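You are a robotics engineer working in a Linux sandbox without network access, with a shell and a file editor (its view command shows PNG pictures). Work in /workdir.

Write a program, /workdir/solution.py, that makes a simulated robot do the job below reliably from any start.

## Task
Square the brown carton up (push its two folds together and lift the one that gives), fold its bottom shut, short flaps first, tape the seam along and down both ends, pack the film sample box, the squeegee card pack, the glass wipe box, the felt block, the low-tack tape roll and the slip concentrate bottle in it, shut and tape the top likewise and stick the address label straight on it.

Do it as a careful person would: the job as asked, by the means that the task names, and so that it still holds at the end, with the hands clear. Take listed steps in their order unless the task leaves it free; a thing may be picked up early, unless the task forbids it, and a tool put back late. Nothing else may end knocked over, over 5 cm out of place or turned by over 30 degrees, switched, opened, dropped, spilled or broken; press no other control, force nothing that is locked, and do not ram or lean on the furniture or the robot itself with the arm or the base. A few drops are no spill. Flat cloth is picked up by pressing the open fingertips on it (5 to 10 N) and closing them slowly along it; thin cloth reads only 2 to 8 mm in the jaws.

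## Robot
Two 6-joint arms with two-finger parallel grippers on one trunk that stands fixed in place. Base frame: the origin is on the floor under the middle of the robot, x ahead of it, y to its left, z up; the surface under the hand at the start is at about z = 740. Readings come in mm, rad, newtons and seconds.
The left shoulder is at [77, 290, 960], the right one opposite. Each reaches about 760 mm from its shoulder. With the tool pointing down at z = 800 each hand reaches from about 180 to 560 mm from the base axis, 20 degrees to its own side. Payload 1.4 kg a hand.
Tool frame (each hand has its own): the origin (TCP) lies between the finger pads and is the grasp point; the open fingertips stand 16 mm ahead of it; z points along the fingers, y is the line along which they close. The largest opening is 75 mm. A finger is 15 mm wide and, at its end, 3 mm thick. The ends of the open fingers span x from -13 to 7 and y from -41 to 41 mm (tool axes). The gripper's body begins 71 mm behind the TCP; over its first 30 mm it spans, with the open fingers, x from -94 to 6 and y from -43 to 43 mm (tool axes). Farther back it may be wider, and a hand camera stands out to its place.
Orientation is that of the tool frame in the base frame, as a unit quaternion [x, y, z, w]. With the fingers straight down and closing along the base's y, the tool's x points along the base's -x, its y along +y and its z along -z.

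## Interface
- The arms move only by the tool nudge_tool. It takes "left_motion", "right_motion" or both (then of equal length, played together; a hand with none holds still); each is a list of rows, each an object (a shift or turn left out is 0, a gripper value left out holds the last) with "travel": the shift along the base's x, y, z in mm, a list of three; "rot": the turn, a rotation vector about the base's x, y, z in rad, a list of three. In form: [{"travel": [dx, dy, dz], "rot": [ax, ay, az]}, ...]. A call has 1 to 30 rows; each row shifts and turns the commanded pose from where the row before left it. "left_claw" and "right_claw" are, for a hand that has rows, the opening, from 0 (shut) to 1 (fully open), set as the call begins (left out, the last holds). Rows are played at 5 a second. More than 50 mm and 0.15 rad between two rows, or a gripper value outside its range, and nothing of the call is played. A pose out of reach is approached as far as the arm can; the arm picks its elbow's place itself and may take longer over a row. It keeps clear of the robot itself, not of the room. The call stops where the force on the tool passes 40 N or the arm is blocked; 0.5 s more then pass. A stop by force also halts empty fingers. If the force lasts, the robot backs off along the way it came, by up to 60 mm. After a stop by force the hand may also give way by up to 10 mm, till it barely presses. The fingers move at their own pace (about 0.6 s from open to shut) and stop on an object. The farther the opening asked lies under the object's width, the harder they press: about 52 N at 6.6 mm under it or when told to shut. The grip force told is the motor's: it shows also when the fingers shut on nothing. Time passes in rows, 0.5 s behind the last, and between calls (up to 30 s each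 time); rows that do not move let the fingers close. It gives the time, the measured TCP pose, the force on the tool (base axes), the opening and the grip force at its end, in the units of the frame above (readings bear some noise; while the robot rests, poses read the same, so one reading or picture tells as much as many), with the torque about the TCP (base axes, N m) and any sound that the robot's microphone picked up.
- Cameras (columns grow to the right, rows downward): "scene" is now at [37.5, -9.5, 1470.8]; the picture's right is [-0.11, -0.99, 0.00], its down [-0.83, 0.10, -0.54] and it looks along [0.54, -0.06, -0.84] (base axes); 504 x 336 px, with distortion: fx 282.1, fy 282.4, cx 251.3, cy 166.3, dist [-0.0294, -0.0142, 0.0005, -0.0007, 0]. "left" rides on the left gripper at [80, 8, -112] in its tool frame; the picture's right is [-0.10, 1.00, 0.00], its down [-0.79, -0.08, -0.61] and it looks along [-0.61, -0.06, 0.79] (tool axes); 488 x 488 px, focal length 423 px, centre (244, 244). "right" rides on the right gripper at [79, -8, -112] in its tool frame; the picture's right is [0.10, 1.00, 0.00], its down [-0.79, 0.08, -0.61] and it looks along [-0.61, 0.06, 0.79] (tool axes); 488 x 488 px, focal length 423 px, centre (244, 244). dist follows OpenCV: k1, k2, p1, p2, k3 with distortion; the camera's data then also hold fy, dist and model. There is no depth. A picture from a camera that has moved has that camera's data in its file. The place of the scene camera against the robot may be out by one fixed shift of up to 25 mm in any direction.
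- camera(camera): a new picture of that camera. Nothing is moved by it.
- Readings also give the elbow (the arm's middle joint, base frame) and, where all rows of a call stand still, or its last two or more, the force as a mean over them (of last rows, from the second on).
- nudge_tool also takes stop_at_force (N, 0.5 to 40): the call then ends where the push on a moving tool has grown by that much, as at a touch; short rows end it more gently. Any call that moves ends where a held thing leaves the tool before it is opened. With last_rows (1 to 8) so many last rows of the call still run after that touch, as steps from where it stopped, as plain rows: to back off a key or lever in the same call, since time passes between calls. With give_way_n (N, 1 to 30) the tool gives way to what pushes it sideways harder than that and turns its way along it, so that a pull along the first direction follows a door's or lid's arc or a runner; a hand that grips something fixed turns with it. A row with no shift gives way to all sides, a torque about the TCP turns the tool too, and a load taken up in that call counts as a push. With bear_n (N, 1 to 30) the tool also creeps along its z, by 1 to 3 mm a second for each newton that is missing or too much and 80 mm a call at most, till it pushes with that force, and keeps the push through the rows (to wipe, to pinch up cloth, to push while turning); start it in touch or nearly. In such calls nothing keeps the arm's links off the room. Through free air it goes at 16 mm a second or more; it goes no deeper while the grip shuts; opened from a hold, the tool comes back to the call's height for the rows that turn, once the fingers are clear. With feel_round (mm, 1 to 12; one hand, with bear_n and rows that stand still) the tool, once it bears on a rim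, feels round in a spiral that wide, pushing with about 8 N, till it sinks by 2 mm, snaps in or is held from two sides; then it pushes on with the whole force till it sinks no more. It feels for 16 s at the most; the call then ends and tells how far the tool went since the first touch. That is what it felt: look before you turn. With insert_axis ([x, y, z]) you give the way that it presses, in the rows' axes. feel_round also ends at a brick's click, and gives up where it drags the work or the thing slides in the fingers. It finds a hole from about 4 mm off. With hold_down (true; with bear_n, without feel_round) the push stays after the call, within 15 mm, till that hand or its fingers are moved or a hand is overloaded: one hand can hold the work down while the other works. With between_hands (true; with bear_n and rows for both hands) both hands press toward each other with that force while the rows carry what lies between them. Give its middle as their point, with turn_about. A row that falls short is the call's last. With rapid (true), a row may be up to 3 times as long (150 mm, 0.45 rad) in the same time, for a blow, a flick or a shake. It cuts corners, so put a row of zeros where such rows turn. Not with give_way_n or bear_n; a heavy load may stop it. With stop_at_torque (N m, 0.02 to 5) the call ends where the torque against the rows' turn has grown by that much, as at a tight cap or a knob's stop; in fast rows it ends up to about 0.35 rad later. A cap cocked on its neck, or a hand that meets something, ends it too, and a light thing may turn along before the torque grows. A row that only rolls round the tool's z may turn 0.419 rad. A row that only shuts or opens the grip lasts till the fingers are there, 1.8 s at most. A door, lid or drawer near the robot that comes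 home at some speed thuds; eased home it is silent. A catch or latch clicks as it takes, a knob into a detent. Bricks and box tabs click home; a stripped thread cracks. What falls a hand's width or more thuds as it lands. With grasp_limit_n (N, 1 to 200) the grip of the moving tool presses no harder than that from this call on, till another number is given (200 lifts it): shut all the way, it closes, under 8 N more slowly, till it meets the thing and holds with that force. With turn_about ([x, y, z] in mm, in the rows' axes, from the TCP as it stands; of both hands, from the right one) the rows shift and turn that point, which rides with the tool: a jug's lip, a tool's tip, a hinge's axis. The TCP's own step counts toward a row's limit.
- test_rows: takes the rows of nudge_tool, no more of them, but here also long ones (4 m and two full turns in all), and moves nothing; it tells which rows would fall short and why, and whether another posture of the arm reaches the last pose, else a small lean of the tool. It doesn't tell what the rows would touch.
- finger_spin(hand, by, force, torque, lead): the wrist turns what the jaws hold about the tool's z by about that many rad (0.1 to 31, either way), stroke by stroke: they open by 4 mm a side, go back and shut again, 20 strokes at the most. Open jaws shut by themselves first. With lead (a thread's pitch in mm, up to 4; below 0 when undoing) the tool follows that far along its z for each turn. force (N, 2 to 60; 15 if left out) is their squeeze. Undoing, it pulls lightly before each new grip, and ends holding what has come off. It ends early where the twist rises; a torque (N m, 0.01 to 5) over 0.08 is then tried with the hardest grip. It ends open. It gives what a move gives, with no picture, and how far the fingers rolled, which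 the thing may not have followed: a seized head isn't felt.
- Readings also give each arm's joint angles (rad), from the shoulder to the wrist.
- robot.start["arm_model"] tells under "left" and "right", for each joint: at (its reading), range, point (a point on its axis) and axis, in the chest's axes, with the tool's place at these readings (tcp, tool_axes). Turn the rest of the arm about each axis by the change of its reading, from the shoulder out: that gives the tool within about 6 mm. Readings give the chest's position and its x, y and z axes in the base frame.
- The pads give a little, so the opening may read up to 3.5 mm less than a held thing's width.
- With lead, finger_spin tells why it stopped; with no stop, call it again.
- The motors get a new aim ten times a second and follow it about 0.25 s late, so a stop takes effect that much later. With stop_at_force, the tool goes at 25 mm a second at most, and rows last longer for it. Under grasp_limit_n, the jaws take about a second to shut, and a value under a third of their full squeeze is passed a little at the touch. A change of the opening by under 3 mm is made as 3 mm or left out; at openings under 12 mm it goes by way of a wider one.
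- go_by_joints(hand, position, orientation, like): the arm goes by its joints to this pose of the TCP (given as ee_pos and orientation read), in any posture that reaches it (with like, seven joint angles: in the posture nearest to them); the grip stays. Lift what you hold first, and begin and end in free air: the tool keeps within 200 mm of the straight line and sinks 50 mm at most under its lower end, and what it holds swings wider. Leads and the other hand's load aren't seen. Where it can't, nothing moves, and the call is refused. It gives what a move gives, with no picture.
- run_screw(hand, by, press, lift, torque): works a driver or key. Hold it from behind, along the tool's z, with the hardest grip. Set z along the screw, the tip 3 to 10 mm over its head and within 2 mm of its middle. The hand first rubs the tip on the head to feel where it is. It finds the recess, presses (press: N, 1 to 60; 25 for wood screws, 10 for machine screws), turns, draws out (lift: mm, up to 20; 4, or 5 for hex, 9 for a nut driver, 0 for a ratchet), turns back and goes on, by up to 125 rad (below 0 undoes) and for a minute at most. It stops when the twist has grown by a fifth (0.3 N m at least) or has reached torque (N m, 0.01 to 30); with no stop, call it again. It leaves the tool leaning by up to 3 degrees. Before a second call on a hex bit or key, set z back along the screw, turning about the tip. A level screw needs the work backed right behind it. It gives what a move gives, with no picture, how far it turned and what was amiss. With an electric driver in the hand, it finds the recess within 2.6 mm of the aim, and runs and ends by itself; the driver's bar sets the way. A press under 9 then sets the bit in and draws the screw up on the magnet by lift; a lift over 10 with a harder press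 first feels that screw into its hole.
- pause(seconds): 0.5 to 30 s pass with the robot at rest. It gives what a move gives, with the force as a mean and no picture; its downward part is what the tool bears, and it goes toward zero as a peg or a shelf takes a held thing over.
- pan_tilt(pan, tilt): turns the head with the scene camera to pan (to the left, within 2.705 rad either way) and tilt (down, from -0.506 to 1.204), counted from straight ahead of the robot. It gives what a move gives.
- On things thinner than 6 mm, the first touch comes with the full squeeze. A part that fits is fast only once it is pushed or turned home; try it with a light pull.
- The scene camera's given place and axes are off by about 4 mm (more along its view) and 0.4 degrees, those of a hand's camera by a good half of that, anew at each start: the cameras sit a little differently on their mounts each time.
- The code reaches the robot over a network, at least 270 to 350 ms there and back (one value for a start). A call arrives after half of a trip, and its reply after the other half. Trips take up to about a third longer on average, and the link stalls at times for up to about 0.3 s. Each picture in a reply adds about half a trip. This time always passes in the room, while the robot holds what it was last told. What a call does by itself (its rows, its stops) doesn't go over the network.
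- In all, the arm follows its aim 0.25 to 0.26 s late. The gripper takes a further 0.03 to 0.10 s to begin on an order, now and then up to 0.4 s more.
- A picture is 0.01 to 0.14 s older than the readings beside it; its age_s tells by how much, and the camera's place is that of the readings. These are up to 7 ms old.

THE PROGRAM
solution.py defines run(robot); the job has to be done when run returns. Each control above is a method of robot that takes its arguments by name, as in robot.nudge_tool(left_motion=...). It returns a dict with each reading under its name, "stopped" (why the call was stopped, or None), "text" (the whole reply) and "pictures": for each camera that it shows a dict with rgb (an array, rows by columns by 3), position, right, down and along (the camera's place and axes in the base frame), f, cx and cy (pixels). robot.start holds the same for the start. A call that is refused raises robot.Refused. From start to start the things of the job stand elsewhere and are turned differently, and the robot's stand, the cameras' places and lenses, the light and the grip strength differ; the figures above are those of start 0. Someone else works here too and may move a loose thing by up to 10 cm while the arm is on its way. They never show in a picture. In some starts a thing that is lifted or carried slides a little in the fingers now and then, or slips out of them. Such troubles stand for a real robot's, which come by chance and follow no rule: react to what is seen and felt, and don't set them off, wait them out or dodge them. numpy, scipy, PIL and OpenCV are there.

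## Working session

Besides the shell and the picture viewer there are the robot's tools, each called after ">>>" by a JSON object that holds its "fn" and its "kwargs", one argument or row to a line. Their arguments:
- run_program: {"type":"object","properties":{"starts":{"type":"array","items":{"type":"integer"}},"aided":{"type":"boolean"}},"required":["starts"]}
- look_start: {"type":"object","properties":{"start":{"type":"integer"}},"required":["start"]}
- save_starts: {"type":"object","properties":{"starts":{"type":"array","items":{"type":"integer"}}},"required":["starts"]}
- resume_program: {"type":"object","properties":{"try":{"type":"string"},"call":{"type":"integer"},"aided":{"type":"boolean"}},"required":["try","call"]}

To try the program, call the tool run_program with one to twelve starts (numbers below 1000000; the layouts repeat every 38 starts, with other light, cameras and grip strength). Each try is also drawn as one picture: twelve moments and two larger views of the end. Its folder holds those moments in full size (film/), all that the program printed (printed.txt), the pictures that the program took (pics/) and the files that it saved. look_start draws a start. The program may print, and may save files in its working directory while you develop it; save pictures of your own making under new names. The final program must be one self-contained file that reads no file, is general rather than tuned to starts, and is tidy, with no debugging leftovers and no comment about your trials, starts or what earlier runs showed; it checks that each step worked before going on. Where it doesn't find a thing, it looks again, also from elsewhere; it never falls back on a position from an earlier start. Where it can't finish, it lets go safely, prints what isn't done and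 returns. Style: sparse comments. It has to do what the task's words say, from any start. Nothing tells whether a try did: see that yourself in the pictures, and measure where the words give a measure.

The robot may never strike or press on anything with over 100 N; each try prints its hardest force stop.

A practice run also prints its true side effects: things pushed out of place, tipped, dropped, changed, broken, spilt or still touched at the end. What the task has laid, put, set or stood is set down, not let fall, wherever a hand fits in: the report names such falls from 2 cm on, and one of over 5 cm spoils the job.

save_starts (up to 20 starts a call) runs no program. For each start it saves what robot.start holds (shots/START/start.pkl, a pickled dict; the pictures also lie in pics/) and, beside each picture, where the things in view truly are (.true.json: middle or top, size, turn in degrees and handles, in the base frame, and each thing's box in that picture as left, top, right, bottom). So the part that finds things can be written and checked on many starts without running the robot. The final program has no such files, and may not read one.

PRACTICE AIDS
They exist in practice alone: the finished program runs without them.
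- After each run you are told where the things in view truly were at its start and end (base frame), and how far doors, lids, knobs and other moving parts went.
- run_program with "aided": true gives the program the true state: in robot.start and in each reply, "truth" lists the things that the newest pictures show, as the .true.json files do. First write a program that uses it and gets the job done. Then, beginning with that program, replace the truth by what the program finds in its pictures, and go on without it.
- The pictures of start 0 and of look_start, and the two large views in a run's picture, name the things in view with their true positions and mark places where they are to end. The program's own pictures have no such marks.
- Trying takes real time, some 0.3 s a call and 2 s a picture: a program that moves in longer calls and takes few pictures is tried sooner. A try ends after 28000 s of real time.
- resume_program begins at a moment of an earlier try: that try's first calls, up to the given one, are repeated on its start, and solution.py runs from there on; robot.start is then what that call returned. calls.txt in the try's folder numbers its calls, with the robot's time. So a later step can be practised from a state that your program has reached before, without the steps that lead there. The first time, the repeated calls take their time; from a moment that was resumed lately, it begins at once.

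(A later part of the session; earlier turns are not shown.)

```bash
cd /workdir && cat src/label.py
```

```text
# ---------------------------------------------------------------- labelling

LABEL, LABEL_LEVEL, BITE = vec(114, 76), TABLE + 75.5, 15.0
BITTEN = pose((BITE - LABEL[0] / 2, 0, 0))


def hanging(along=0.0, across=0.0, turn=0.0, droop=0.16):
    """Points round the label's edge in the tool's frame, as it hangs from the fingers."""
    free = LABEL[0] - BITE
    edge = [(x, y, 0) for x in np.linspace(0, free, 12) for y in (-38, 38)] + [(free, y, 0) for y in range(-30, 31, 10)]
    x, y, _ = apply(level(along, across, turn, 0), edge).T
    t = np.clip(x / free, 1e-3, None)
    sag = droop * t * t * (6 - 4 * t + t * t) / 3
    return apply(inv(label_grip(0)) @ BITTEN, np.c_[x - 0.55 * free * sag ** 2 / t, y, -free * sag])


def label_grip(pitch):
    """The tool in the label's frame (x from its free end to its rear), fingers above and below it."""
    return BITTEN @ pointed((0, 0, 0), leaning(0, rad(90 - pitch), math.pi / 2))


class Labelling:
    def label_lies(self, L):
        self.label = L
        self.bot.solids['feeder'] = [block(L, (-33, -60, -75), (85, 60, 0))]

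    def find_label(self):
        before = place_of(self.label)
        x = self.confirm('right', 'label', lambda x: label_shape(level(*x, LABEL_LEVEL)), paper, before, (5, 5, 0.04))
        if x is not None:
            self.label_lies(level(*x, LABEL_LEVEL))
        return x is not None and norm((x - before) * (1, 1, 100)) < 12

    def label_takes(self):
        for pitch in (22, 30, 36):
            T = self.label @ label_grip(pitch)
            poses = [T, T @ pose((0, 0, -45)), shifted(T, 85 * EZ - 50 * self.label[:3, 0])]
            yield self.bot.merit('right', poses, skip=['arm', 'fingers'], opening=26) - 0.3 * abs(pitch - 30), pitch

    def label_goals(self):
        """Places along the seam, as seen from the carton, where the label can be laid."""
        for side, turn in itertools.product((1, -1), (0, math.pi)):
            goal = self.seam('top') @ pose((0, side * 29, 0), rot(EZ, turn))
            T = shifted(goal @ label_grip(35), 3 * EZ)
            poses = [T, shifted(T, -35 * goal[:3, 0]), shifted(T, 80 * EZ)]
            yield self.bot.merit('right', poses, skip=['arm', 'fingers', 'load'], opening=12) + 8 + side, inv(self.box.pose) @ goal

    def label_stations(self):
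        here = place_of(self.box.pose)
        for spot in [here] + [vec(x, y, rad(a)) for x in (410, 440, 470, 500) for y in (-70, -40, -10, 20) for a in (150, 162)]:
            change = np.r_[spot[:2] - here[:2], wrap(spot[2] - here[2], math.pi)]
            with self.supposing(self.box.moved(shifted(turned(self.box.pose, EZ, change[2]), (*change[:2], 0)))):
                score = min(*[max(o[0] for o in ways) for ways in (self.label_takes(), self.label_goals())], self.standing_room(self.box, 20), 18)
            yield score - 0.03 * norm(change * (1, 1, 150)), spot

    def take_label(self):
        """Pinch the label's free end and peel it off the feeder."""
        b = self.bot
        grip = label_grip(*self.choose(self.label_takes(), 'take the label', -8))
        self.alone('right', self.label @ grip @ pose((0, 0, -45)), claw={'right': 26})
        b.settle('right')
        if not self.find_label():
            return
        T, along = self.label @ grip, self.label[:3, 0]
        b.move(right=shifted(T, -22 * along), speed=50)
        b.settle('right')
        b.move(right=T, speed=40)
        b.move(claw={'right': 0}, rest=4)
        b.move(right=[shifted(T, up * EZ - back * along) for back, up in ((3, 12), (12, 30), (30, 55), (50, 85))], speed=25)
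        b.arm['right'].holds = np.c_[hanging(), np.full(len(hanging()), 12)]

    def held_label(self):
        """Look at the label in the fingers and at the carton under it; gives the label's shift and turn in them, or None."""
        T = self.bot.at('right')
        points = apply(T, hanging()[[8, 9, 22, 23]])
        facing = unit(cross(points[2] - points[0], points[1] - points[0]))
        view = self.vantage('left', points, ['load'], facing=facing * np.sign(facing[2]))
        own = ndimage.binary_fill_holes(cv2.morphologyEx(view.white(), cv2.MORPH_CLOSE, np.ones((11, 11))) > 0.5)
        depth = ndimage.distance_transform_edt(~own) - ndimage.distance_transform_edt(own)
        guess, spread = vec(0, 0, 0, 0.16, 0, 0, 0), vec(5, 5, 0.12, 0.15, 2, 2, 2)

        def edge(x):
            return apply(T, hanging(*x[:4])) + x[4:]

        def miss(x):
            off, shown = (ndimage.map_coordinates(image, view.project(edge(x)).T[::-1], order=1, mode='nearest') for image in (depth, view.open))
            return np.r_[off * shown, (x - guess) / spread]
        fits = [least_squares(miss, guess + np.r_[0, 0, turn, 0, 0, 0, 0], loss='soft_l1', x_scale=spread, max_nfev=30) for turn in (0, -0.25, 0.25)]
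        x = min(fits, key=lambda f: f.cost).x
        patch = view.paint([edge(x)])
        found = (patch * own * view.open).sum() > 0.5 * (patch * view.open).sum()
        print('   held label v%d' % self.shots, x[:4] * (1, 1, 57, 57), (patch * own * view.open).sum() / (patch * view.open).sum(), [round(f.cost) for f in fits]) #DEV
        view.open *= 1 - view.paint([edge(x)], 6)
        self.survey(reach=60, view=view)
        return BITTEN @ level(*x[:3], 0) @ inv(BITTEN) if found else None

    def stick_label(self):
        """Lay the label in the fingers on the carton, its far end first."""
        b = self.bot
        spot, = self.choose(self.label_goals(), 'lay the label', -8)
        goal = self.box.pose @ spot

        def lowered(height):
            return shifted(goal @ label_grip(32), (height + 3) * EZ + 0.56 * height ** 2 / (LABEL[0] - BITE) * goal[:3, 0])
        self.alone('right', lowered(85))
        b.settle('right')
        slip = self.held_label()
        if slip is None:
            return b.arm['right'].release()
        goal = self.box.pose @ spot @ inv(slip)
        self.together(left=self.aside('left'), right=lowered(85))
        if self.stirred(15):
            return None
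        b.settle('right')
        b.arm['right'].release()
        b.move(right=[lowered(z) for z in (70, 52, 35, 20, 8, 3)], speed=25, rest=3)
        b.most_rows = 10
        b.move(right=lowered(6), claw={'right': 12}, rest=4)
        b.move(right=shifted(lowered(6), -32 * goal[:3, 0]), speed=20)
        return b.move(right=shifted(lowered(6), 45 * EZ - 30 * goal[:3, 0]), speed=80)

    def laid_label(self):
        """Where the label lies on the carton, or None."""
        self.retire()
        self.resurvey([self.box])
        view, S = self.look('scene'), self.seam('top')
        return spot_label(view, view.paint([apply(S, [(x, y, 0) for x in (-125, 125) for y in (-90, 90)])]), S[2, 3])

    def dab_label(self, L):
        b = self.bot

        def options():
            for h, veer, lean, roll in itertools.product(SIDES, (0, 180), (10, 25, 40), (180, 0)):
                R = leaning(rad(veer), rad(lean), rad(roll))
                poses = [L @ pointed((x, 0, z), R) for x in (-50, 50) for z in (0, 35)]
                yield b.merit(h, poses, skip=['arm', 'fingers'], opening=38) - 0.1 * lean, h, veer, lean, R
        h, _, _, R = self.choose(options(), 'press the label on')
        self.alone(h, L @ pointed((50, 0, 35), R), claw={h: 38})
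        if self.stirred(15):
            return False
        for x in np.linspace(50, -50, 8):
            b.move(**{h: L @ pointed((x, 0, 12), R)}, speed=60, least=2)
            b.move(**{h: L @ pointed((x, 0, 0), R)}, press={h: -7 * EZ}, least=3, rest=1)
            b.move(**{h: L @ pointed((x, 0, 12), R)}, press={h: np.zeros(3)}, least=2)
        b.move(**{h: L @ pointed((-50, 0, 45), R)})
        return True

    def put_label(self):
        for _ in range(8):
            if len(self.bot.arm['right'].holds):
                self.stick_label()
                continue
            L = self.laid_label()
            if L is None:
                self.bring(*self.choose(self.label_stations(), 'label the carton', -8), 14)
                self.take_label()
            elif self.dab_label(L):
                askew = abs(deg(wrap(heading_of(L[:3, 0]) - heading_of(self.box.pose[:3, 0]), math.pi)))
                print('   label at', apply(inv(self.seam('top')), L[:3, 3]), askew) #DEV
                if askew > 8:
                    print('The label is %.0f degrees askew.' % askew)
                return
        raise Trouble('the label is not on the carton')
```

```bash
cd /workdir && cat src/sight.py
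```

```text
# ---------------------------------------------------------------- looking

def camera_mount(h):
    s = SIGN[h]
    x, z = unit((-0.10 * s, 1, 0)), unit((-0.61, -0.06 * s, 0.79))
    x = unit(x - z * (x @ z))
    return pose((80, 8 * s, -112), np.column_stack([x, cross(z, x), z]))


def peering(h, target, R, distance):
    """The tool pose with axes R from which the hand's camera sees a target above the fingers."""
    mount = camera_mount(h)
    return pointed(target, R, mount[:3, 3] + distance * unit(mount[:3, :3] @ (0, -0.2, 1)))


def finger_clouds(opening):
    side = [(6, 18, 4), (-7, 18, 4), (10, -8, 8), (11, -40, 26), (-50, -44, 22), (11, -66, 38), (-94, -66, 38)]
    fingers = [[(x, s * (opening / 2 + k * thick - 1), z) for x, z, thick in side for k in (0, 1)] for s in (1, -1)]
    return fingers + [list(itertools.product((-94, 9), (-70, 70), (-65, -72)))]


def scene_pose(given, error):
    return shifted(given @ pose(R=small(error)[:3, :3]), error[:3])


SCENE_SPREAD = np.r_[13, 12, 9, np.radians([0.25] * 3)]
JITTER = np.r_[0.3, 0.3, 0.3, np.radians([0.1] * 3)]


class Sighting:
    """How the flat carton lay before a camera, and how well that is known."""

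    def __init__(self, view, B, reach):
        own = brown(view)
        start = search(view, own, lambda x: flat_carton(lying(*x).pose), [place_of(B) + (0, 0, a) for a in (0, -0.07, 0.07)], reach)[0]
        B = lying(*start).pose
        x, share, spread = fit(view, own, lambda x: flat_carton(B @ small(x)), np.zeros(6), (20, 20, 20, 0.08, 0.08, 0.08), (12, 6, 3, 1.5, 1.0))
        self.relative = inv(view.pose) @ B @ small(x)
        self.good = share > 0.7 and cover(view, own, flat_carton(B @ small(x))) > 0.9
        carried = slopes(lambda d: twist(inv(self.relative) @ small(d) @ self.relative), np.zeros(6), 1e-3 * JITTER)[1] * JITTER
        self.weight = np.linalg.inv(np.linalg.cholesky(6 * spread + carried @ carried.T))
        self.camera = None
        self.share = share #DEV

    def miss(self, camera, B):
        return self.weight @ twist(inv(self.relative) @ inv(camera) @ B)


class Looking:
    def look(self, name, skip=()):
        """A new view, from where its camera truly is and with the robot's own parts left out."""
        b = self.bot
        reply = b.robot.camera(camera=name)
        b.last = {**b.last, **reply}
        view = View(reply['pictures'][name])
        view.given = view.pose
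        if name in SIDES:
            view.pose = b.at(name) @ inv(b.reading(name)) @ view.given @ small(b.arm[name].skew[16:])
            view.open *= 1 - view.paint([apply(b.at(name), cloud) for cloud in finger_clouds(b.width(name))], 7)
        else:
            view.pose = scene_pose(view.given, self.scene_error)
        for h in SIDES:
            if h != name:
                centres, radii = b.arm[h].balls(b.posture(h, b.at(h)), skip=skip)
                view.hide_balls(centres[0], radii + 12)
        if self.bounds is not None:
            view.worktop = over_table(view, self.bounds)
        self.saw(name, view) #DEV
        return view

    def sight_flat(self, name, reach):
        b, view = self.bot, self.look(name)
        seen = Sighting(view, self.box.pose, reach)
        if name in SIDES:
            reading, way = b.reading(name), b.arm[name].way
            seen.camera = lambda skew: b.arm[name].true(reading, skew, way) @ inv(reading) @ view.given @ small(skew[16:])
        else:
            seen.camera = lambda error: scene_pose(view.given, error)
            if not seen.good:
                raise Trouble('the flat carton is not to be seen clearly')
        return seen

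    def adjust(self, sightings):
        """Find the errors of the arms and cameras, and the carton's places, that explain all the sightings."""
        b, n = self.bot, len(SKEW_SPREAD)
        parts = {'left': slice(0, n), 'right': slice(n, 2 * n), 'scene': slice(2 * n, 2 * n + 6)}
        places = 1 + max(k for k, _, _ in sightings)
        x = np.r_[b.arm['left'].skew, b.arm['right'].skew, self.scene_error, np.ravel(self.places)]
        spread = np.r_[SKEW_SPREAD, SKEW_SPREAD, SCENE_SPREAD, (200, 200, 2) * places]
        prior = np.r_[SKEW_USUAL, SKEW_USUAL, np.zeros(6), x[2 * n + 6:]]
        for _ in range(3):
            normal, pull = np.diag(spread ** -2), (prior - x) / spread ** 2
            for k, name, seen in sightings:
                own = np.r_[np.arange(len(x))[parts[name]], 2 * n + 6 + 3 * k + np.arange(3)]
                miss, J = slopes(lambda y: seen.miss(seen.camera(y[:-3]), lying(*y[-3:]).pose), x[own], 1e-4 * spread[own])
                trust = 1 / (1 + miss @ miss / 40) if sum(other == name for _, other, _ in sightings) > 4 else 1
                normal[np.ix_(own, own)] += trust * J.T @ J
                pull[own] -= trust * J.T @ miss
                seen.left = norm(miss) #DEV
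            x = x + np.linalg.solve(normal, pull)
        for h in SIDES:
            arm = b.arm[h]
            q = arm.joints(arm.aim)[0]
            arm.skew = x[parts[h]]
            arm.aim = arm.reached(q)
        self.scene_error, self.places = x[parts['scene']], list(x[2 * n + 6:].reshape(-1, 3))
        self.box = lying(*self.places[-1])
        self.cov = np.linalg.inv(normal) #DEV

    def varied_poses(self, h, target, count):
        """Poses that show a target to the hand's camera, with the joints set as differently as may be."""
        b, rng = self.bot, np.random.default_rng(0)
        poses = [peering(h, target, R, rng.uniform(340, 440)) for R in Rotation.random(2500, rng).as_matrix()
                 if R[2, 2] < 0.1 and (R @ camera_mount(h)[:3, :3] @ (0, -0.2, 1))[2] < -0.62]
        poses = [T for T in poses if solve_arm(h, T)[1] > 0.2 and b.merit(h, [T], 40) > 33]
        Q = np.array([b.posture(h, T) for T in poses]) * (2, 1.5, 1.5, 1, 1, 0.7)
        chosen = [int(np.argmin(np.linalg.norm(Q - Q.mean(0), axis=1)))]
        while len(chosen) < min(count, len(Q)):
            chosen.append(int(np.argmax(np.linalg.norm(Q[:, None] - Q[chosen], axis=2).min(1))))
        here = b.posture(h) * (2, 1.5, 1.5, 1, 1, 0.7)
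        while chosen:
            k = min(chosen, key=lambda k: norm(Q[k] - here))
            chosen.remove(k)
            here = Q[k]
            yield poses[k]

    def find_flat(self):
        place = spot_flat(self.look('scene'))
        if place is None:
            raise Trouble('the flat carton is not to be seen')
        self.box = lying(*place)
        self.bot.solids['carton'] = self.box.solids()

    def calibrate(self):
        """Learn how the arms and cameras differ from their readings by viewing the flat carton from many postures."""
        b = self.bot
        self.places = [place_of(self.box.pose)]
        sightings = [(0, 'scene', self.sight_flat('scene', 10))]
        for h in SIDES * 3:
            if sum(name == h for _, name, _ in sightings) >= 7:
                continue
            kept = len(sightings)
            for T in self.varied_poses(h, self.box.pose[:3, 3], 10):
                with contextlib.suppress(Trouble):
                    b.travel(**{h: T})
                    seen = self.sight_flat(h, 70)
                    if seen.good:
                        sightings.append((len(self.places) - 1, h, seen))
                        if len(sightings) - kept in (1, 3):
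                            self.adjust(sightings)
            b.travel(**{h: self.aside(h)})
            self.find_flat()
            first = next(seen for k, name, seen in sightings if name == 'scene' and k == len(self.places) - 1)
            again = self.sight_flat('scene', 10)
            if abs(twist(inv(first.relative) @ again.relative)[[0, 2, 4]] * (1, 1, 150)).max() > 2.0:
                del sightings[kept:]
                self.places.append(place_of(self.box.pose))
                sightings.append((len(self.places) - 1, 'scene', again))
            self.adjust(sightings)
        if min(sum(name == h for _, name, _ in sightings) for h in SIDES) < 5:
            raise Trouble('the hand cameras do not see the carton')
        self.adjust(sightings)
        self.calibrated(sightings) #DEV

    def match(self, view, box, flaps, reach):
        """Fit a guess at the carton to a view: how well it is borne out, whether that is enough, and the carton."""
        own, R = brown(view), box.pose[:3, :3]
        k = int(np.argmax(abs(R[2])))
        R = Rotation.from_rotvec(cross(R[:, k] * np.sign(R[2, k]), EZ)).as_matrix() @ R
        upper = [(wall, end) for wall in RIM for end in END if END[end] * R[2, 2] > 0.5 and end not in self.taped
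                 and (wall in LONG or min(box.flaps[w, end] for w in LONG) < rad(35))]

        def model(x):
            return box.moved(pose((x[0], x[1], 0), rot(EZ, x[2]) @ R), x[3], zip(upper, x[4:])).settled()

        def shape(x):
            return model(x).prisms()
        guess = np.r_[box.pose[:2, 3], 0, box.shear, [box.flaps[key] for key in upper]]
        spread = np.r_[reach, reach, 0.005 * reach, 1e-3 if self.taped or box.shear < rad(5) else 0.06, [0.05] * len(upper)]
        starts = [guess + np.r_[0, 0, turn, 0, [0] * len(upper)] for turn in (0, -0.1, 0.1, -0.2, 0.2, -0.35, 0.35)[:3 if reach < 50 else 7]]
        fits = [fit(view, own, shape, guess, spread, (3.0, 1.5), start) for start in [guess] + search(view, own, shape, starts, 1.5 * reach)[:2]]
        x = max((f[0] for f in fits), key=lambda x: support(view, own, shape(x)))
        x[4:] = guess[4:]
        if flaps and upper:
            x[4:] = list(read_flaps(view, own, model(x), upper).values())
        x, share, _ = fit(view, own, shape, np.r_[guess[:3], x[3:]], spread, (2.0, 1.2), x)
        covered, borne = cover(view, own, shape(x)), support(view, own, shape(x))
        x[4:] = x[4:] if flaps else guess[4:]
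        self.surveyed(view, model(x), share, covered, borne) #DEV
        return borne, share > 0.55 and covered > (0.62 if self.taped else 0.8), model(x)

    def survey(self, flaps=False, reach=20.0, guesses=None, view=None):
        """Find the carton anew near where it should be, on request with its upper flaps' angles. False if it isn't there."""
        view = view or self.look('scene')
        if 'gun' in self.bot.solids:
            view.open *= 1 - view.paint(corners_of(gun_shape(self.gun)), 2)
        _, found, box = max((self.match(view, box, flaps, reach) for box in guesses or [self.box]), key=rating)
        if found:
            self.box.__dict__.update(box.__dict__)
        self.mind_carton()
        return found

    def vantage(self, h, points, skip=(), distance=340.0, facing=EZ):
        """A view of some points from above and from the side they face, taken with a hand's camera past the other arm and the carton."""
        b, target = self.bot, np.mean(points, 0)
        centres, radii = b.arm[OTHER[h]].balls(b.posture(OTHER[h]), skip=skip)

        def options():
            for k, R in enumerate(Rotation.random(12000, np.random.default_rng(0)).as_matrix()):
                farther = k % 2
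                T = peering(h, target, R, distance + 110 * farther)
                eye = apply(T, camera_mount(h)[:3, 3])
                steep = min(unit(eye - target)[2], unit(eye - target) @ facing + 0.1)
                if steep > 0.48 and solve_arm(h, T)[1] > 0.12:
                    rays = np.linspace(points, [eye] * len(points), 20)[3:].reshape(-1, 3)
                    sight = min((np.linalg.norm(rays[:, None] - centres, axis=-1) - radii).min(), distances(rays, b.solids['carton']).min())
                    room = b.merit(h, [T], 45) - 25
                    yield min(room, sight, 10) + 25 * steep - 5 * farther if room > -8 else -100, k, round(steep, 2), T
        b.travel(**{h: self.choose(options(), 'look from close by', -30)[-1]})
        return self.look(h, skip)

    def mind_carton(self):
        """Have the arms keep off the carton, and on their ways also off all the room that its loose flaps may take."""
        box, end = self.box, self.upper_end()
        self.bot.solids['carton'] = box.solids()
        corner = vec(LENGTH / 2, WIDTH / 2, 0)
        self.bot.shroud = [block(box.pose, -corner, corner + END[end] * (RIM['front'] + FLAP) * EZ)] if end and end not in self.taped else []

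    def inspect(self):
        """With the arms out of the way, find the carton and how its upper flaps stand."""
        self.retire()
        self.resurvey([self.box], True)

    def resurvey(self, guesses, flaps=False):
        """Find the carton after a step that may have left it in one of several ways, the likeliest first."""
        self.box.__dict__.update(guesses[0].__dict__)
        if not self.survey(flaps, 30, guesses):
            self.retire()
            if not self.survey(flaps, 100, guesses) and not self.survey(flaps, 60, self.attitudes()):
                raise Trouble('lost sight of the carton')

    def attitudes(self):
        """Guesses at how an opened carton may rest where the most brown is, with its top as nearly as before as may be."""
        box, view = self.box, self.look('scene')
        solid = cv2.morphologyEx(brown(view) * over_table(view, self.bounds, TABLE + 60), cv2.MORPH_OPEN, np.ones((7, 7)))
        guesses = [box]
        for blob in blobs(solid, 1500)[:1]:
            for yaw, tip in itertools.product(np.radians(range(0, 180, 36)), (np.eye(3), LYING)):
                ways = [rot(EZ, yaw + half) @ tip @ rot(EY, over) for half in (0, math.pi) for over in (0, math.pi)]
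                R = max(ways, key=lambda R: np.trace(R.T @ box.pose[:3, :3]) + 2 * R[:, 2] @ box.pose[:3, 2])
                guesses.append(box.moved(pose(view.on_level(blob, TABLE + 90).mean(0), R)).settled())
        return guesses

    def confirm(self, h, name, shape, colours, guess, spread):
        """Refine a thing's place with a hand's camera. If it isn't there, look for it elsewhere and give None."""
        view = self.look(h)
        own, blur = colours(view), max(1.0, zoom(view, np.concatenate(corners_of(shape(guess))).mean(0)))
        fits = [fit(view, own, shape, start, spread, (5 * blur, 2.5 * blur, blur)) for start in [guess] + search(view, own, shape, [guess], 50)]
        x, share, _ = max(fits, key=lambda f: f[1] + cover(view, own, shape(f[0])))
        self.confirmed(view, shape(x), share, cover(view, own, shape(x))) #DEV
        if share > 0.55 and cover(view, own, shape(x)) > 0.7:
            return x
        doubts = sum(norm(place - guess[:2]) < 7 for place in self.doubts)
        self.doubts.append(guess[:2])
        if doubts % 3 == 2:
            return guess
        if name in self.take_stock() or doubts:
            self.seek(name, guess[:2])
        return None

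    def take_stock(self):
        """With the arms out of the way, find everything that lies on the table; gives the names of the things not seen."""
        b = self.bot
        self.retire()
        view = self.look('scene')
        if self.box.shear < 2 * FLAT_SHEAR:
            self.find_flat()
            self.bounds = table_bounds(view)
        else:
            self.resurvey([self.box])
        b.solids['poster'] = spot_poster(view, self.bounds) or b.solids['poster']
        names = ['label'] * (not len(b.arm['right'].holds)) + ['gun'] * (not b.arm['right'].taken)
        return self.spot(view, names + [good.name for good in self.waiting() if good.name in b.solids or not b.arm['left'].taken])

    def spot(self, view, names):
        """Find loose things in a view; gives the names of those that it does not show."""
        b, found = self.bot, {}
        view.open *= 1 - view.paint(corners_of(self.box.prisms() + [cuboid(*solid) for solid in b.solids['poster']]), 1)
        if 'label' in names:
            found['label'] = spot_label(view, view.worktop * over_table(view, self.bounds, LABEL_LEVEL), LABEL_LEVEL)
            if found['label'] is not None:
                self.label_lies(found['label'])
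        if 'gun' in names:
            found['gun'] = spot_gun(view, over_table(view, self.bounds, GUN_LEVEL))
            if found['gun'] is not None:
                self.gun_lies(found['gun'])
        view.open *= 1 - view.paint([cuboid(*solid).corners() for solid in b.solids.get('gun', [])], 1)
        for good in self.goods:
            if good.name in names:
                found[good.name] = spot_good(view, good, over_table(view, self.bounds, TABLE + good.size[2] / 2))
                self.stocked(good, found[good.name], view) #DEV
                if found[good.name] is not None:
                    self.place_good(good, found[good.name])
        return [name for name in names if found[name] is None]

    def seek(self, name, near):
        """Look for a thing with the hands' cameras, all over the table if need be."""
        grid = [vec(self.bounds[0, 0] + x, y) for x in (110, 330) for y in range(-500, 501, 200)]
        for place in [near] + sorted(grid, key=lambda place: norm(place - near)):
            h = 'left' if place[1] > -60 else 'right'
            with contextlib.suppress(Trouble):
                self.retire()
                print('   seek', name, place) #DEV
                if not self.spot(self.vantage(h, [vec(*place, TABLE + 20)], distance=400), [name]):
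                    return
        raise Trouble('the %s is nowhere to be seen' % name)
```

```bash
cd /workdir && cat src/job.py; W=170 tools/lg 81_130 'address label' 'zzzz' | head -60
```

```text
# ---------------------------------------------------------------- the job

class Job(Looking, Planning, Squaring, Folding, Taping, Turning, Packing, Labelling):
    def __init__(self, robot):
        self.bot = Bot(robot)
        self.scene_error = np.zeros(6)
        self.goods, self.gun_grip = all_goods(), WORK_GRIP
        self.box = self.gun = self.gun_home = self.label = self.bounds = None
        self.taped, self.done, self.doubts = set(), [], []
        self.tried, self.attempt = collections.Counter(), 0

    def retire(self):
        b = self.bot
        away = {h: self.aside(h) for h in SIDES if norm(b.aim(h)[:3, 3] - self.aside(h)[:3, 3]) > 40}
        if away:
            self.together(**away)
            for h in away:
                b.rebase(h)

    def stirred(self, by=7.0):
        """Look whether the carton has been moved."""
        before = self.box.moved(self.box.pose)
        if not self.survey():
            self.take_stock()
            return True
        if abs(twist(inv(before.pose) @ self.box.pose) * (1, 1, 1, 120, 120, 120)).max() > by:
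            return True
        self.box.__dict__.update(before.__dict__)
        self.mind_carton()
        return False

    def begin(self):
        b = self.bot
        b.solids['unknown'] = [block(np.eye(4), (200, -800, 700), (900, 800, 815))]
        b.solids['poster'] = [block(np.eye(4), (600, -450, TABLE), (950, 450, 1010))]
        b.last = b.robot.pan_tilt(pan=0.0, tilt=1.0)
        b.travel(left=self.aside('left'), right=self.aside('right'), claw={'left': 75, 'right': 75})
        view = self.look('scene')
        self.bounds = table_bounds(view)
        b.solids['poster'] = spot_poster(view, self.bounds) or b.solids['poster']
        self.find_flat()
        self.calibrate()
        for name in self.take_stock():
            self.seek(name, vec(450, -400 if name in ('gun', 'label') else 250))
        del b.solids['unknown']

    def upper_end(self):
        return next((end for end in END if END[end] * self.box.pose[2, 2] > 0.7), None)

    def square_up(self):
        squeezes = itertools.chain((23, 27), itertools.repeat(30))
        for _ in range(12):
            shear = deg(self.box.shear)
            if shear > 79:
                return
            if shear > 26:
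                self.set_square(140)
                continue
            if shear < 10 and norm(self.flat_change(self.flat_goal) * (1, 1, 150)) > 20:
                self.flat_goal = self.flat_spot()
            if shear < 10 and norm(self.flat_change(self.flat_goal) * (1, 1, 150)) > 20:
                self.slide_flat(self.flat_goal)
            else:
                self.open_flat(next(squeezes) if shear < 10 else 14)
        raise Trouble('the carton does not stay square')

    def set_up(self, end, spot):
        """Get the carton to stand on a spot with one end up."""
        for _ in range(8):
            if self.upper_end() == end:
                return
            if self.upper_end():
                self.lay_down()
            else:
                self.stand_up(end, spot)
        raise Trouble('could not stand the carton up')

    def bring(self, spot, within=20):
        for _ in range(4):
            change = spot - place_of(self.box.pose)
            change[2] = wrap(change[2], math.pi)
            if norm(change * (1, 1, 200)) < within:
                return
            self.move_box(shifted(turned(self.box.pose, EZ, change[2]), (*change[:2], 0)))

    def shut(self, end):
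        """Fold the short flaps, then the long ones, so far that they stay in that order."""
        box = self.box
        for _ in range(14):
            self.inspect()
            self.ck('shut ' + end) #DEV
            angle = {wall: deg(box.flaps[wall, end]) for wall in RIM}
            braced = self.taped or max(angle[wall] for wall in SHORT) > 35
            self.bring(self.tape_spot, 35 if braced else 90)
            near, far = sorted(SHORT, key=lambda w: -box.crease(w, end)[1, 3])
            first, second = sorted(LONG, key=lambda w: box.crease(w, end)[0, 3])
            if min(angle[first], angle[second]) > 35:
                return
            if angle[first] < 35 and angle[far] < 35:
                self.fold_short(far, end, 2)
            elif angle[first] < 35 and angle[far] < 72:
                self.break_crease(far, end, 30 if end == 'top' else 36, 22, 15)
            elif angle[first] < 35 and angle[near] < 35:
                self.fold_short(near, end, 5)
            else:
                self.fold_long(end, near, first, second)
        raise Trouble('the %s flaps do not stay folded' % end)

    def seal(self, end):
        if not self.attempt or self.tape_shown(end)[0] <= 0.4:
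            self.shut(end)
        self.bring(self.tape_spot, 25)
        self.take_gun()
        self.ck('gun ' + end) #DEV
        self.tape(end)
        self.lay_gun(self.gun, self.gun_grip)
        along, down = self.tape_shown(end)
        if along < 0.9 or down < 25:
            raise Trouble('the tape does not lie along the whole seam and down the end')
        self.taped.add(end)
        self.mind_carton()

    def steps(self):
        yield 'look round', self.begin
        yield 'plan the work', self.choose_spots
        yield 'make room', self.clear_table
        yield 'square the carton up', self.square_up
        yield 'stand it bottom up', lambda: self.set_up('bottom', self.tape_spot)
        yield 'fold and tape the bottom', lambda: self.seal('bottom')
        yield 'turn it over', lambda: self.set_up('top', self.pack_spot)
        for good in self.goods:
            yield good.name, lambda good=good: self.pack(good)
        yield 'move it to be taped', lambda: self.bring(self.tape_spot)
        yield 'fold and tape the top', lambda: self.seal('top')
        yield 'put the tape gun back', self.return_gun
        yield 'address label', self.put_label
        yield 'clear the hands', self.retire

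    def back_off(self, h):
        b, T = self.bot, self.bot.aim(h)
        outward = unit((T[:3, 3] - self.box.pose[:3, 3]) * (1, 1, 0)) if self.box else -EX
        ways = [shifted(T, up * EZ - back * T[:3, 2] + out * outward) for up, back, out in ((45, 25, 0), (60, 0, 0), (15, 50, 0), (25, 0, 45), (0, 0, 0))]
        b.move(**{h: max(ways, key=lambda U: b.merit(h, [U]) + b.merit(h, [blend(T, U, 0.3)]))}, speed=70)

    def hands_off(self):
        """Stop pushing, back off a little and set down whatever is held."""
        b = self.bot
        with contextlib.suppress(Trouble):
            b.move(**{h: b.at(h) if b.merit(h, [b.at(h)]) > -100 else b.aim(h) for h in SIDES}, press={h: np.zeros(3) for h in SIDES}, least=4)
        for h, arm in b.arm.items():
            arm.contact = TIP
            with contextlib.suppress(Trouble):
                self.back_off(h)
            if arm.taken:
                T, opening = arm.taken
                with contextlib.suppress(Trouble):
                    b.travel(**{h: shifted(T, 40 * EZ)}, speed=160)
                with contextlib.suppress(Trouble):
                    b.move(**{h: [shifted(T, 40 * EZ), T]}, speed=50)
                arm.release()
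                b.move(claw={h: opening}, rest=2)
                self.back_off(h)

    def recover(self):
        self.hands_off()
        self.take_stock() if self.done else self.retire()

    def work(self):
        """Do the steps in turn, each in several attempts if need be; gives the names of those not done."""
        for name, step in self.steps():
            if name in self.done: continue #DEV
            for self.attempt in range(6):
                try:
                    if self.attempt:
                        self.recover()
                    step()
                except Exception as why:
                    print('%s: %s' % (name, why))
                    self.troubled(name, why, self.attempt) #DEV
                else:
                    self.done.append(name)
                    self.tried.clear()
                    self.ck(name) #DEV
                    break
            if name not in self.done:
                    self.hands_off()
                    self.retire()
                break
            if name == self.until: break #DEV
        return [name for name, _ in self.steps() if name not in self.done]
address label: found no way to look from close by
CK trouble 1944s call +993
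survey v184 1954s 0.93 0.99 78 at 495,-68,794 y-29 sh89
 poster [829.4, -87.5, 0.06, 0.51, 422.07, 304.33]
 choose lay the label [19.3]
 best -100
address label: found no way to look from close by
CK trouble 1963s call +1003
survey v186 1972s 0.92 0.99 77 at 495,-68,794 y-29 sh89
 poster [829.41, -87.4, 0.06, 0.51, 422.1, 304.33]
 choose lay the label [19.3]
 best -100
address label: found no way to look from close by
CK trouble 1982s call +1013
survey v188 1991s 0.93 0.99 78 at 495,-68,794 y-29 sh89
 poster [829.4, -87.41, 0.06, 0.51, 422.1, 304.34]
 choose lay the label [19.3]
 best -100
address label: found no way to look from close by
CK trouble 2000s call +1023
```

```bash
cd /workdir && ls runs/081_start130/ck_* | tail -12; ls runs/081_start117/ck_* | tail -12; cat tools/ckl.py; grep -n "held_label" -A14 tools/dry.py | head -50; cat /tmp/v3.py; cat src/plan.py
```

```text
runs/081_start130/ck_563.5_-0.834_210.0_shut-bottom.pkl
runs/081_start130/ck_595.6_-0.834_213.6_shut-bottom.pkl
runs/081_start130/ck_674.9_-0.827_214.4_shut-bottom.pkl
runs/081_start130/ck_744.2_0.295_489.9_gun-bottom.pkl
runs/081_start130/ck_759.6_0.768_690.4_held.pkl
runs/081_start130/ck_821.1_0.410_357.0_side.pkl
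runs/081_start130/ck_836.8_0.410_304.3_down.pkl
runs/081_start130/ck_875.7_-0.838_212.8_fold-and-tape-the-bottom.pkl
runs/081_start130/ck_875.7_-0.838_212.8_trouble.pkl
runs/081_start130/ck_883.9_-0.827_214.4_trouble.pkl
runs/081_start130/ck_89.8_-0.841_213.5_look-round.pkl
runs/081_start130/ck_89.8_-0.841_213.5_plan-the-work.pkl
runs/081_start117/ck_539.5_0.279_523.1_gun-bottom.pkl
runs/081_start117/ck_558.3_0.731_686.0_held.pkl
runs/081_start117/ck_620.9_0.384_357.9_side.pkl
runs/081_start117/ck_638.5_0.386_307.6_down.pkl
runs/081_start117/ck_675.8_-0.827_203.1_fold-and-tape-the-bottom.pkl
runs/081_start117/ck_675.8_-0.827_203.1_trouble.pkl
runs/081_start117/ck_684.0_-0.827_201.7_trouble.pkl
runs/081_start117/ck_734.7_0.017_540.6_trouble.pkl
runs/081_start117/ck_843.4_0.379_203.7_turn-it-over.pkl
runs/081_start117/ck_946.1_0.579_201.9_glass-wipe-box.pkl
runs/081_start117/ck_95.9_-0.831_203.9_look-round.pkl
runs/081_start117/ck_95.9_-0.831_203.9_plan-the-work.pkl
"""ckl(file): a Job restored from a checkpoint, without robot"""
exec(open('/workdir/tools/lib.py').read())
import glob
def ckl(pat):
    f=sorted(glob.glob('/workdir/runs/'+pat))[0]; d=pickle.load(open(f,'rb'))
    j=Job.__new__(Job); b=j.bot=Bot.__new__(Bot); b.arm={}; b.shroud=[]; b.heard=''; b.most_rows=26
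    for h in SIDES: b.arm[h]=Arm.__new__(Arm); b.arm[h].__dict__.update(d['arm'][h])
    b.solids=d['solids']; j.__dict__.update(d['job']); j.box=Carton(None,0); j.box.__dict__.update(d['box']); j.goods=all_goods()
    for g,e in zip(j.goods,d['goods']): g.pose=e['pose']
    j.mind_carton(); return j
print=builtins.print
24:        j.look=lambda *a: None; j.see_grip=lambda *a: None; j.held_label=lambda: j.vantage('left',apply(b.aim('right'),hanging()[[8,9,22,23]]),['load']) or setattr(s,'stuck',1) or np.eye(4); j.laid_label=lambda: j.retire() or (j.seam('top')@pose((0,29,0)) if getattr(s,'stuck',0) else None); j.survey=survey; j.confirm=confirm; j.take_stock=lambda: j.retire() or []; j.find_flat=survey; j.tape_shown=lambda end: j.retire() or (1.0,50); j.begin=j.retire
25-        if not s.arg.isdigit(): j.restore(s.arg); b.last=s.reply(0); return
26-        n=int(s.arg)%38; T=layout(n); real=[f for f in sorted(glob.glob('/workdir/runs/0[7-9]*/ck_*look-round.pkl')+glob.glob('/workdir/runs/1*/ck_*look-round.pkl')) if int(re.search(r'start(\d+)',f)[1])%38==n]
27-        if real:
28-            d=pickle.load(open(real[-1],'rb')); j.bounds=d['job']['bounds']; b.solids['poster']=d['solids']['poster']; j.gun_lies(d['job']['gun']); j.label_lies(d['job']['label'])
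29-            j.box=Carton(None,0); j.box.__dict__.update(d['box']); survey()
30-            for g,e in zip(j.goods,d['goods']): j.place_good(g,e['pose'])
31-        else:
32-            c=T['brown carton']; j.box=lying(*place_of(level(*c['centre'][:2],rad(c['yaw']))@pose((75,0,0)))); survey()
33-            B=table_bounds(View(pickle.load(open('/workdir/shots/%d/start.pkl'%n,'rb'))['pictures']['scene'])); E=B[0,0]; L=min(650,(B[1,1]+8)//50*50)
34-            j.bounds=np.array([(E,-700),(E+715,L)]); b.solids['poster']=[block(level(E+465-20*(E<190),L-550,0)@pose(R=rot(EY,0.52)),(0,-217,0),(124,217,334))]
35-            j.gun_lies(level(E+200,L-1000,0,GUN_LEVEL))
36-            c=T['address label']; j.label_lies(level(*c['centre'][:2],rad(c['yaw']+90),LABEL_LEVEL))
37-            for g in j.goods: c=T[g.name]; j.place_good(g,level(*c['centre'][:2],rad(c['yaw'])))
38-        if int(s.arg)>=38:
import sys,os
lays=sys.argv[1:]
sys.argv=sys.argv[:1]
exec(open('/workdir/tools/dry.py').read())
for lay in lays:
    print('==',lay)
    F=Fake(lay); j=DevJob(F); b=j.bot; j.retire(); j.choose_spots()
    for g in j.goods: b.solids.pop(g.name)
    j.taped={'top','bottom'}; j.box=standing(*j.tape_spot,'top'); j.box.flaps.update({(w,'top'):math.pi/2 for w in RIM}); j.mind_carton()
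    try: j.put_label()
    except Trouble as e: print(e)
    print('box',place_of(j.box.pose),b.aim('right')[:3,2].round(2))


# ---------------------------------------------------------------- laying out the work

def standing(x, y, yaw, end):
    """The square carton on the table with one end up; with the top up its bottom is shut."""
    box = Carton(level(x, y, yaw) @ pose(R=rot(EY, math.pi * (end == 'bottom'))), math.pi / 2)
    box.flaps.update({(wall, 'bottom'): math.pi / 2 * (end == 'top') for wall in RIM})
    return box.settled()


def lazy_best(rough, exact, most=60):
    """The best of (bound, item) options by a costly score that never exceeds the bound."""
    best = (-1e3, None)
    for bound, item in sorted(rough, key=lambda o: -o[0])[:most]:
        if bound > best[0]:
            best = max(best, (exact(bound, item), item), key=rating)
    return best


class Planning:
    @contextlib.contextmanager
    def supposing(self, box, without=(), gun=False):
        """Plan as if the carton stood elsewhere and the named things were gone, or the gun in the hand."""
        b, arm = self.bot, self.bot.arm['right']
        kept = self.box, b.solids, arm.holds
        self.box, arm.holds = box, gun_balls(WORK_GRIP) if gun else arm.holds
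        b.solids = {**{name: group for name, group in b.solids.items() if name not in without}, 'carton': box.solids()}
        try:
            yield
        finally:
            self.box, b.solids, arm.holds = kept

    def on_table(self, points):
        return min((points[:, :2] - np.maximum(self.bounds[0], (200, -900))).min(), (self.bounds[1] - points[:, :2]).min()) - 10

    def standing_room(self, box, overhang):
        points = beads(box.solids(), 50)[:, :3]
        fixed = [solid for name in ('poster', 'feeder') for solid in self.bot.solids.get(name, [])]
        return min(distances(points, fixed).min() - 25, self.on_table(points) + overhang, 25)

    def choose_spots(self):
        """Choose where the carton is to stand for folding and taping, and where for packing."""
        b, loose = self.bot, ['gun'] + [good.name for good in self.goods]

        def toll(spot):
            return 0.07 * norm((spot - (425, -85, rad(138))) * (1, 1, 250))

        def roughly(spot):
            with self.supposing(standing(*spot, 'top'), loose, gun=True):
                room = b.merit('right', self.tape_path(self.seam('top')), skip=['arm', 'carton'], opening=22)
                return min(room, self.standing_room(self.box, 40), 18) - toll(spot), spot

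        def thoroughly(bound, spot):
            with self.supposing(standing(*spot, 'top'), loose, gun=True):
                S = self.seam('top')
                room = min(max(way[0] for way in self.side_hold(S)) + 8, b.merit('left', [self.seam_hold(S, 80)], skip=['arm', 'carton']))
            with self.supposing(standing(*spot, 'top'), loose):
                for wall in SHORT if room > -10 else []:
                    room = min(room, max(way[0] for way in self.soles(wall, 'top', SIDES, [0])) + 14)
            return min(bound, room - toll(spot))
        spots = [vec(x, y, rad(a)) for x in range(405, 526, 20) for y in range(-145, 40, 20) for a in (126, 132, 138, 144, 151)]
        self.tape_spot, = self.choose([lazy_best(map(roughly, spots), thoroughly)], 'tape the carton here', -15)

        def packing():
            for reach, bearing in itertools.product((413, 435, 455), np.radians(range(-44, -14, 3))):
                spot = vec(60 + reach * math.cos(bearing), 300 + reach * math.sin(bearing), bearing + math.pi)
                room = min(self.standing_room(standing(*spot, 'top'), 75), 15)
                yield room - 0.3 * abs(deg(bearing) + 39) - 0.15 * max(0, spot[1] + 430 - self.bounds[1, 1]) - 0.05 * (reach - 413), spot
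        self.pack_spot, = self.choose(packing(), 'pack the carton here', -40)
        self.flat_goal = self.flat_spot(loose[1:])
        print('   spots', self.flat_goal * (1, 1, 57.3), self.tape_spot * (1, 1, 57.3), self.pack_spot * (1, 1, 57.3)) #DEV

    def work_zone(self):
        """Balls that fill the room which the carton and the hands have yet to sweep."""
        boxes, stations, balls = [standing(*self.pack_spot, 'top')], [self.tape_spot], []
        if self.box.shear < rad(70):
            here, F = place_of(self.box.pose), self.ground(lying(*self.flat_goal).pose)
            boxes += [lying(*(here + t * self.flat_change(self.flat_goal))) for t in np.linspace(0, 1, 5)] + [lying_on(F, a) for a in (90, 140)]
            stations.append(F[:3, 3])
            for h, T in (('left', prop(8, 25)), ('left', prop(8, 40)), ('left', shifted(prop(8, 40), (-35, 0, 12))), ('right', raiser(16, 2))):
                balls.append(placed(F @ T, hand_balls(h, 0)))
        if 'top' not in self.done and self.upper_end() != 'top':
            boxes += [standing(*(self.tape_spot + t * (self.pack_spot - self.tape_spot)), 'top') for t in (0.3, 0.6)]
            balls.append([(*spot[:2], TABLE + 50, 160) for spot in np.linspace(stations[0], stations[-1], 4)])
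        return np.concatenate(balls + [beads(box.solids(), 30) for box in boxes])

    def off_work(self, solids):
        return (distances(self.zone[:, :3], solids) - self.zone[:, 3]).min() - 12

    def within_reach(self, good):
        """Whether the left hand could get at a good with the carton standing ready to be packed, and no worse than now."""
        with self.without_goods():
            graspable = self.best_grip(good)[0] > -4
            with self.supposing(standing(*self.pack_spot, 'top')):
                return self.best_grip(good)[0] > -3 or not graspable and any(way[0] > -1 for way in self.drags(good))

    def clear_table(self):
        """Move those goods aside that lie in the carton's way, or that the left hand could not get at later."""
        failed, fine = collections.Counter(), set()
        for _ in range(24):
            self.zone, amiss = self.work_zone(), []
            for good in self.waiting():
                if failed[good.name] < 3 and good.pose.tobytes() not in fine:
                    if self.off_work([good.solid()]) > 0 and self.within_reach(good):
                        fine.add(good.pose.tobytes())
                    else:
                        amiss.append((min(self.best_grip(good)[0], 0) + 0.02 * good.pose[1, 3] - 100 * failed[good.name], good))
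            if not amiss:
                return
            good = max(amiss, key=rating)[1]
            print('   clearing', good.name, good.pose[:2, 3]) #DEV
            try:
                if failed[good.name] == 1:
                    self.drag(good, aside=True)
                else:
                    self.shift_good(good)
            except Trouble as why:
                print('   clearing failed:', why) #DEV
                self.hands_off()
                self.take_stock()
                failed[good.name] += 1
```

```bash
cd /workdir && export OMP_NUM_THREADS=1; ls runs/081_start130/ | grep -E "ck_(18|19|20)"; ls runs/081_start117/ | grep -E "ck_(16|17|18|19|20)"; ls runs/081_start97/ | grep -E "ck_(14|15|16|17|18|19|20)"; for s in 130 117 97; do W=170 tools/lg 81_$s 'put the tape gun back' 'zzzz' | head -32; done
```

```text
ck_1809.4_0.483_338.6_side.pkl
ck_1824.0_0.483_289.7_down.pkl
ck_1861.8_-0.855_212.9_fold-and-tape-the-top.pkl
ck_1886.1_-0.857_606.2_put-the-tape-gun-back.pkl
ck_190.8_-0.136_211.3_make-room.pkl
ck_1944.2_-0.843_469.8_trouble.pkl
ck_1963.0_-0.848_468.3_trouble.pkl
ck_1981.6_-0.850_469.9_trouble.pkl
ck_2000.3_-0.852_469.2_trouble.pkl
ck_1610.8_0.440_294.0_down.pkl
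ck_1647.3_-0.813_206.0_fold-and-tape-the-top.pkl
ck_1673.7_-0.815_489.3_put-the-tape-gun-back.pkl
ck_169.6_-0.061_204.0_make-room.pkl
ck_1729.3_-0.808_472.0_trouble.pkl
ck_1748.8_-0.799_471.6_trouble.pkl
ck_1768.4_-0.794_472.0_trouble.pkl
ck_1788.1_-0.789_471.2_trouble.pkl
ck_1406.0_0.492_259.5_side.pkl
ck_1416.8_0.494_205.9_trouble.pkl
ck_1468.4_-0.791_355.1_gun-top.pkl
ck_1487.7_0.855_631.3_held.pkl
ck_1550.2_0.503_272.1_side.pkl
ck_1561.0_0.503_215.6_trouble.pkl
ck_1639.5_0.311_357.8_gun-top.pkl
ck_1658.6_0.813_610.4_held.pkl
ck_1718.7_0.478_282.8_side.pkl
ck_1732.7_0.478_230.8_down.pkl
ck_1770.7_-0.778_200.1_fold-and-tape-the-top.pkl
ck_1795.0_-0.778_348.3_put-the-tape-gun-back.pkl
ck_1818.9_-0.778_380.9_trouble.pkl
ck_1908.1_-0.778_361.5_address-label.pkl
ck_1912.6_-0.777_198.8_clear-the-hands.pkl
CK put the tape gun back 1886s call +962
survey v178 1890s 0.89 0.99 75 at 473,-90,794 y-39 sh89
 choose label the carton [16.7]
 clasps [(18, [0.0, -0.71, 0.71], 45), (-119, [0.0, -0.9, 0.44], 35)]
 clasps [(18, [0.0, -0.71, 0.71], 45), (-103, [0.0, -0.9, 0.44], 35)]
 clasps [(17, [0.0, -0.72, 0.69], 65), (18, [0.0, 0.71, 0.71], 45)]
 choose move the carton [26.7]
survey v180 1898s 0.86 0.99 69 at 473,-90,794 y-40 sh89
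 clasped 1907s box 475,-87,792 yaw-40 sh90 Bb90 Fb90 Rb89 Bt90 Ft90 Lt90 Rt90 | l e0,-2,3 F5,3,-2 r e1,0,4 F-3,-4,-2 
 tips [-3 -3 3] [1 1 4] 1908s box 482,-80,792 yaw-37 sh90 Bb90 Fb90 Rb89 Bt90 Ft90 Lt90 Rt90 | l e-2,-4,4 F4,4,-1 r e1,1,6 F-4,-5,-1 
 tips [-4 -4 2] [0 0 0] 1910s box 490,-73,792 yaw-33 sh90 Bb90 Fb90 Bt90 Ft90 Lt90 Rt90 | l e-3,-4,5 F3,4,0 r e0,0,4 F-4,-6,0 
 tips [-4 -4 0] [ 0 0 -1] 1911s box 498,-67,792 yaw-30 sh90 Bb90 Fb90 Bt90 Ft90 Lt90 Rt90 | l e-5,-4,4 F3,5,0 r e0,0,3 F-4,-7,1 
survey v181 1915s 0.92 0.99 75 at 495,-69,794 y-29 sh89
 choose take the label [25.0, 30]
 confirm v182 0.81 0.97 [ 721. -390. 816.]
 choose lay the label [19.3]
 best -100
address label: found no way to look from close by
CK trouble 1944s call +993
survey v184 1954s 0.93 0.99 78 at 495,-68,794 y-29 sh89
 poster [829.4, -87.5, 0.06, 0.51, 422.07, 304.33]
 choose lay the label [19.3]
 best -100
address label: found no way to look from close by
CK trouble 1963s call +1003
survey v186 1972s 0.92 0.99 77 at 495,-68,794 y-29 sh89
 poster [829.41, -87.4, 0.06, 0.51, 422.1, 304.33]
 choose lay the label [19.3]
 best -100
address label: found no way to look from close by
CK trouble 1982s call +1013
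survey v188 1991s 0.93 0.99 78 at 495,-68,794 y-29 sh89
CK put the tape gun back 1674s call +823
survey v152 1678s 0.88 0.99 70 at 471,-103,794 y-42 sh89
 choose label the carton [12.8]
 clasps [(18, [0.0, -0.71, 0.71], 45), (-104, [0.0, -0.84, 0.54], 45)]
 clasps [(18, [0.0, -0.71, 0.71], 45), (-4, [-0.27, -0.73, 0.63], 55)]
 clasps [(17, [0.0, -0.72, 0.69], 65), (18, [0.0, 0.71, 0.71], 45)]
 choose move the carton [27.0]
survey v154 1686s 0.86 0.99 65 at 471,-103,794 y-42 sh89
 clasped 1696s box 465,-105,792 yaw-43 sh90 Bb90 Fb90 Rb89 Bt89 Ft90 Lt90 Rt90 | l e-2,-1,-1 F4,5,-1 r e-1,0,3 F-4,-4,-1 
 tips [-3 -3 -2] [ 1 -2 3] 1697s box 476,-95,792 yaw-38 sh90 Bb90 Fb90 Rb89 Bt89 Ft90 Lt90 Rt90 | l e-4,-3,-2 F3,6,-1 r e1,-1,4 F-5,-7,1 
 tips [-3 -3 -2] [ 2 -1 2] 1699s box 486,-83,792 yaw-33 sh90 Bb90 Fb90 Bt89 Ft90 Lt90 Rt90 | l e-4,-2,-3 F3,6,-1 r e3,-2,5 F-4,-7,2 
 tips [-1 -2 -2] [3 0 1] 1700s box 497,-72,792 yaw-30 sh90 Bb90 Fb90 Bt89 Ft90 Lt90 Rt90 | l e-2,-2,-4 F3,6,-1 r e5,-1,6 F-4,-8,2 
survey v155 1704s 0.92 0.98 70 at 501,-69,794 y-29 sh89
 choose take the label [23.2, 36]
 confirm v156 0.67 0.96 [ 784. -305. 816.]
 choose lay the label [19.3]
 best -100
address label: found no way to look from close by
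CK trouble 1729s call +849
survey v158 1739s 0.92 0.99 72 at 501,-69,794 y-29 sh89
 poster [769.6, 130.59, -0.03, 0.51, 421.95, 304.0]
 choose lay the label [19.3]
 best -100
address label: found no way to look from close by
CK trouble 1749s call +859
survey v160 1759s 0.92 0.99 72 at 501,-69,794 y-29 sh89
 poster [769.58, 130.57, -0.03, 0.51, 421.89, 304.01]
 choose lay the label [19.3]
 best -100
address label: found no way to look from close by
CK trouble 1768s call +869
survey v162 1778s 0.92 0.99 72 at 501,-69,794 y-29 sh89
CK put the tape gun back 1795s call +838
survey v140 1798s 0.95 0.97 87 at 426,-86,794 y-41 sh88
 choose label the carton [18.0]
 choose take the label [25.0, 30]
 confirm v142 0.94 0.98 [ 585. -385. 816.]
 choose lay the label [19.3]
 best -100
address label: found no way to look from close by
CK trouble 1819s call +848
survey v144 1828s 0.95 0.97 87 at 426,-86,794 y-41 sh88
 poster [694.98, -71.09, 0.0, 0.5, 422.6, 303.61]
 choose lay the label [19.3]
 choose look from close by [5.9, 2246, 0.5]
 held label v145 [-0.5 1.1 0.3 8.7] 0.9707569 [9, 9, 22]
survey v145 1841s 0.64 0.95 17 at 429,-85,794 y-42 sh88
survey v146 1846s 0.87 0.98 31 at 427,-86,794 y-41 sh88
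survey v147 1865s 0.94 0.78 84 at 426,-86,794 y-41 sh88
 choose press the label on [24.0, 'right', 0, 10]
survey v149 1872s 0.94 0.77 69 at 426,-86,794 y-41 sh88
 label at [-4.2 28.2 0. ] 1.101847230069019
CK address label 1908s call +897
CK clear the hands 1913s call +899
```

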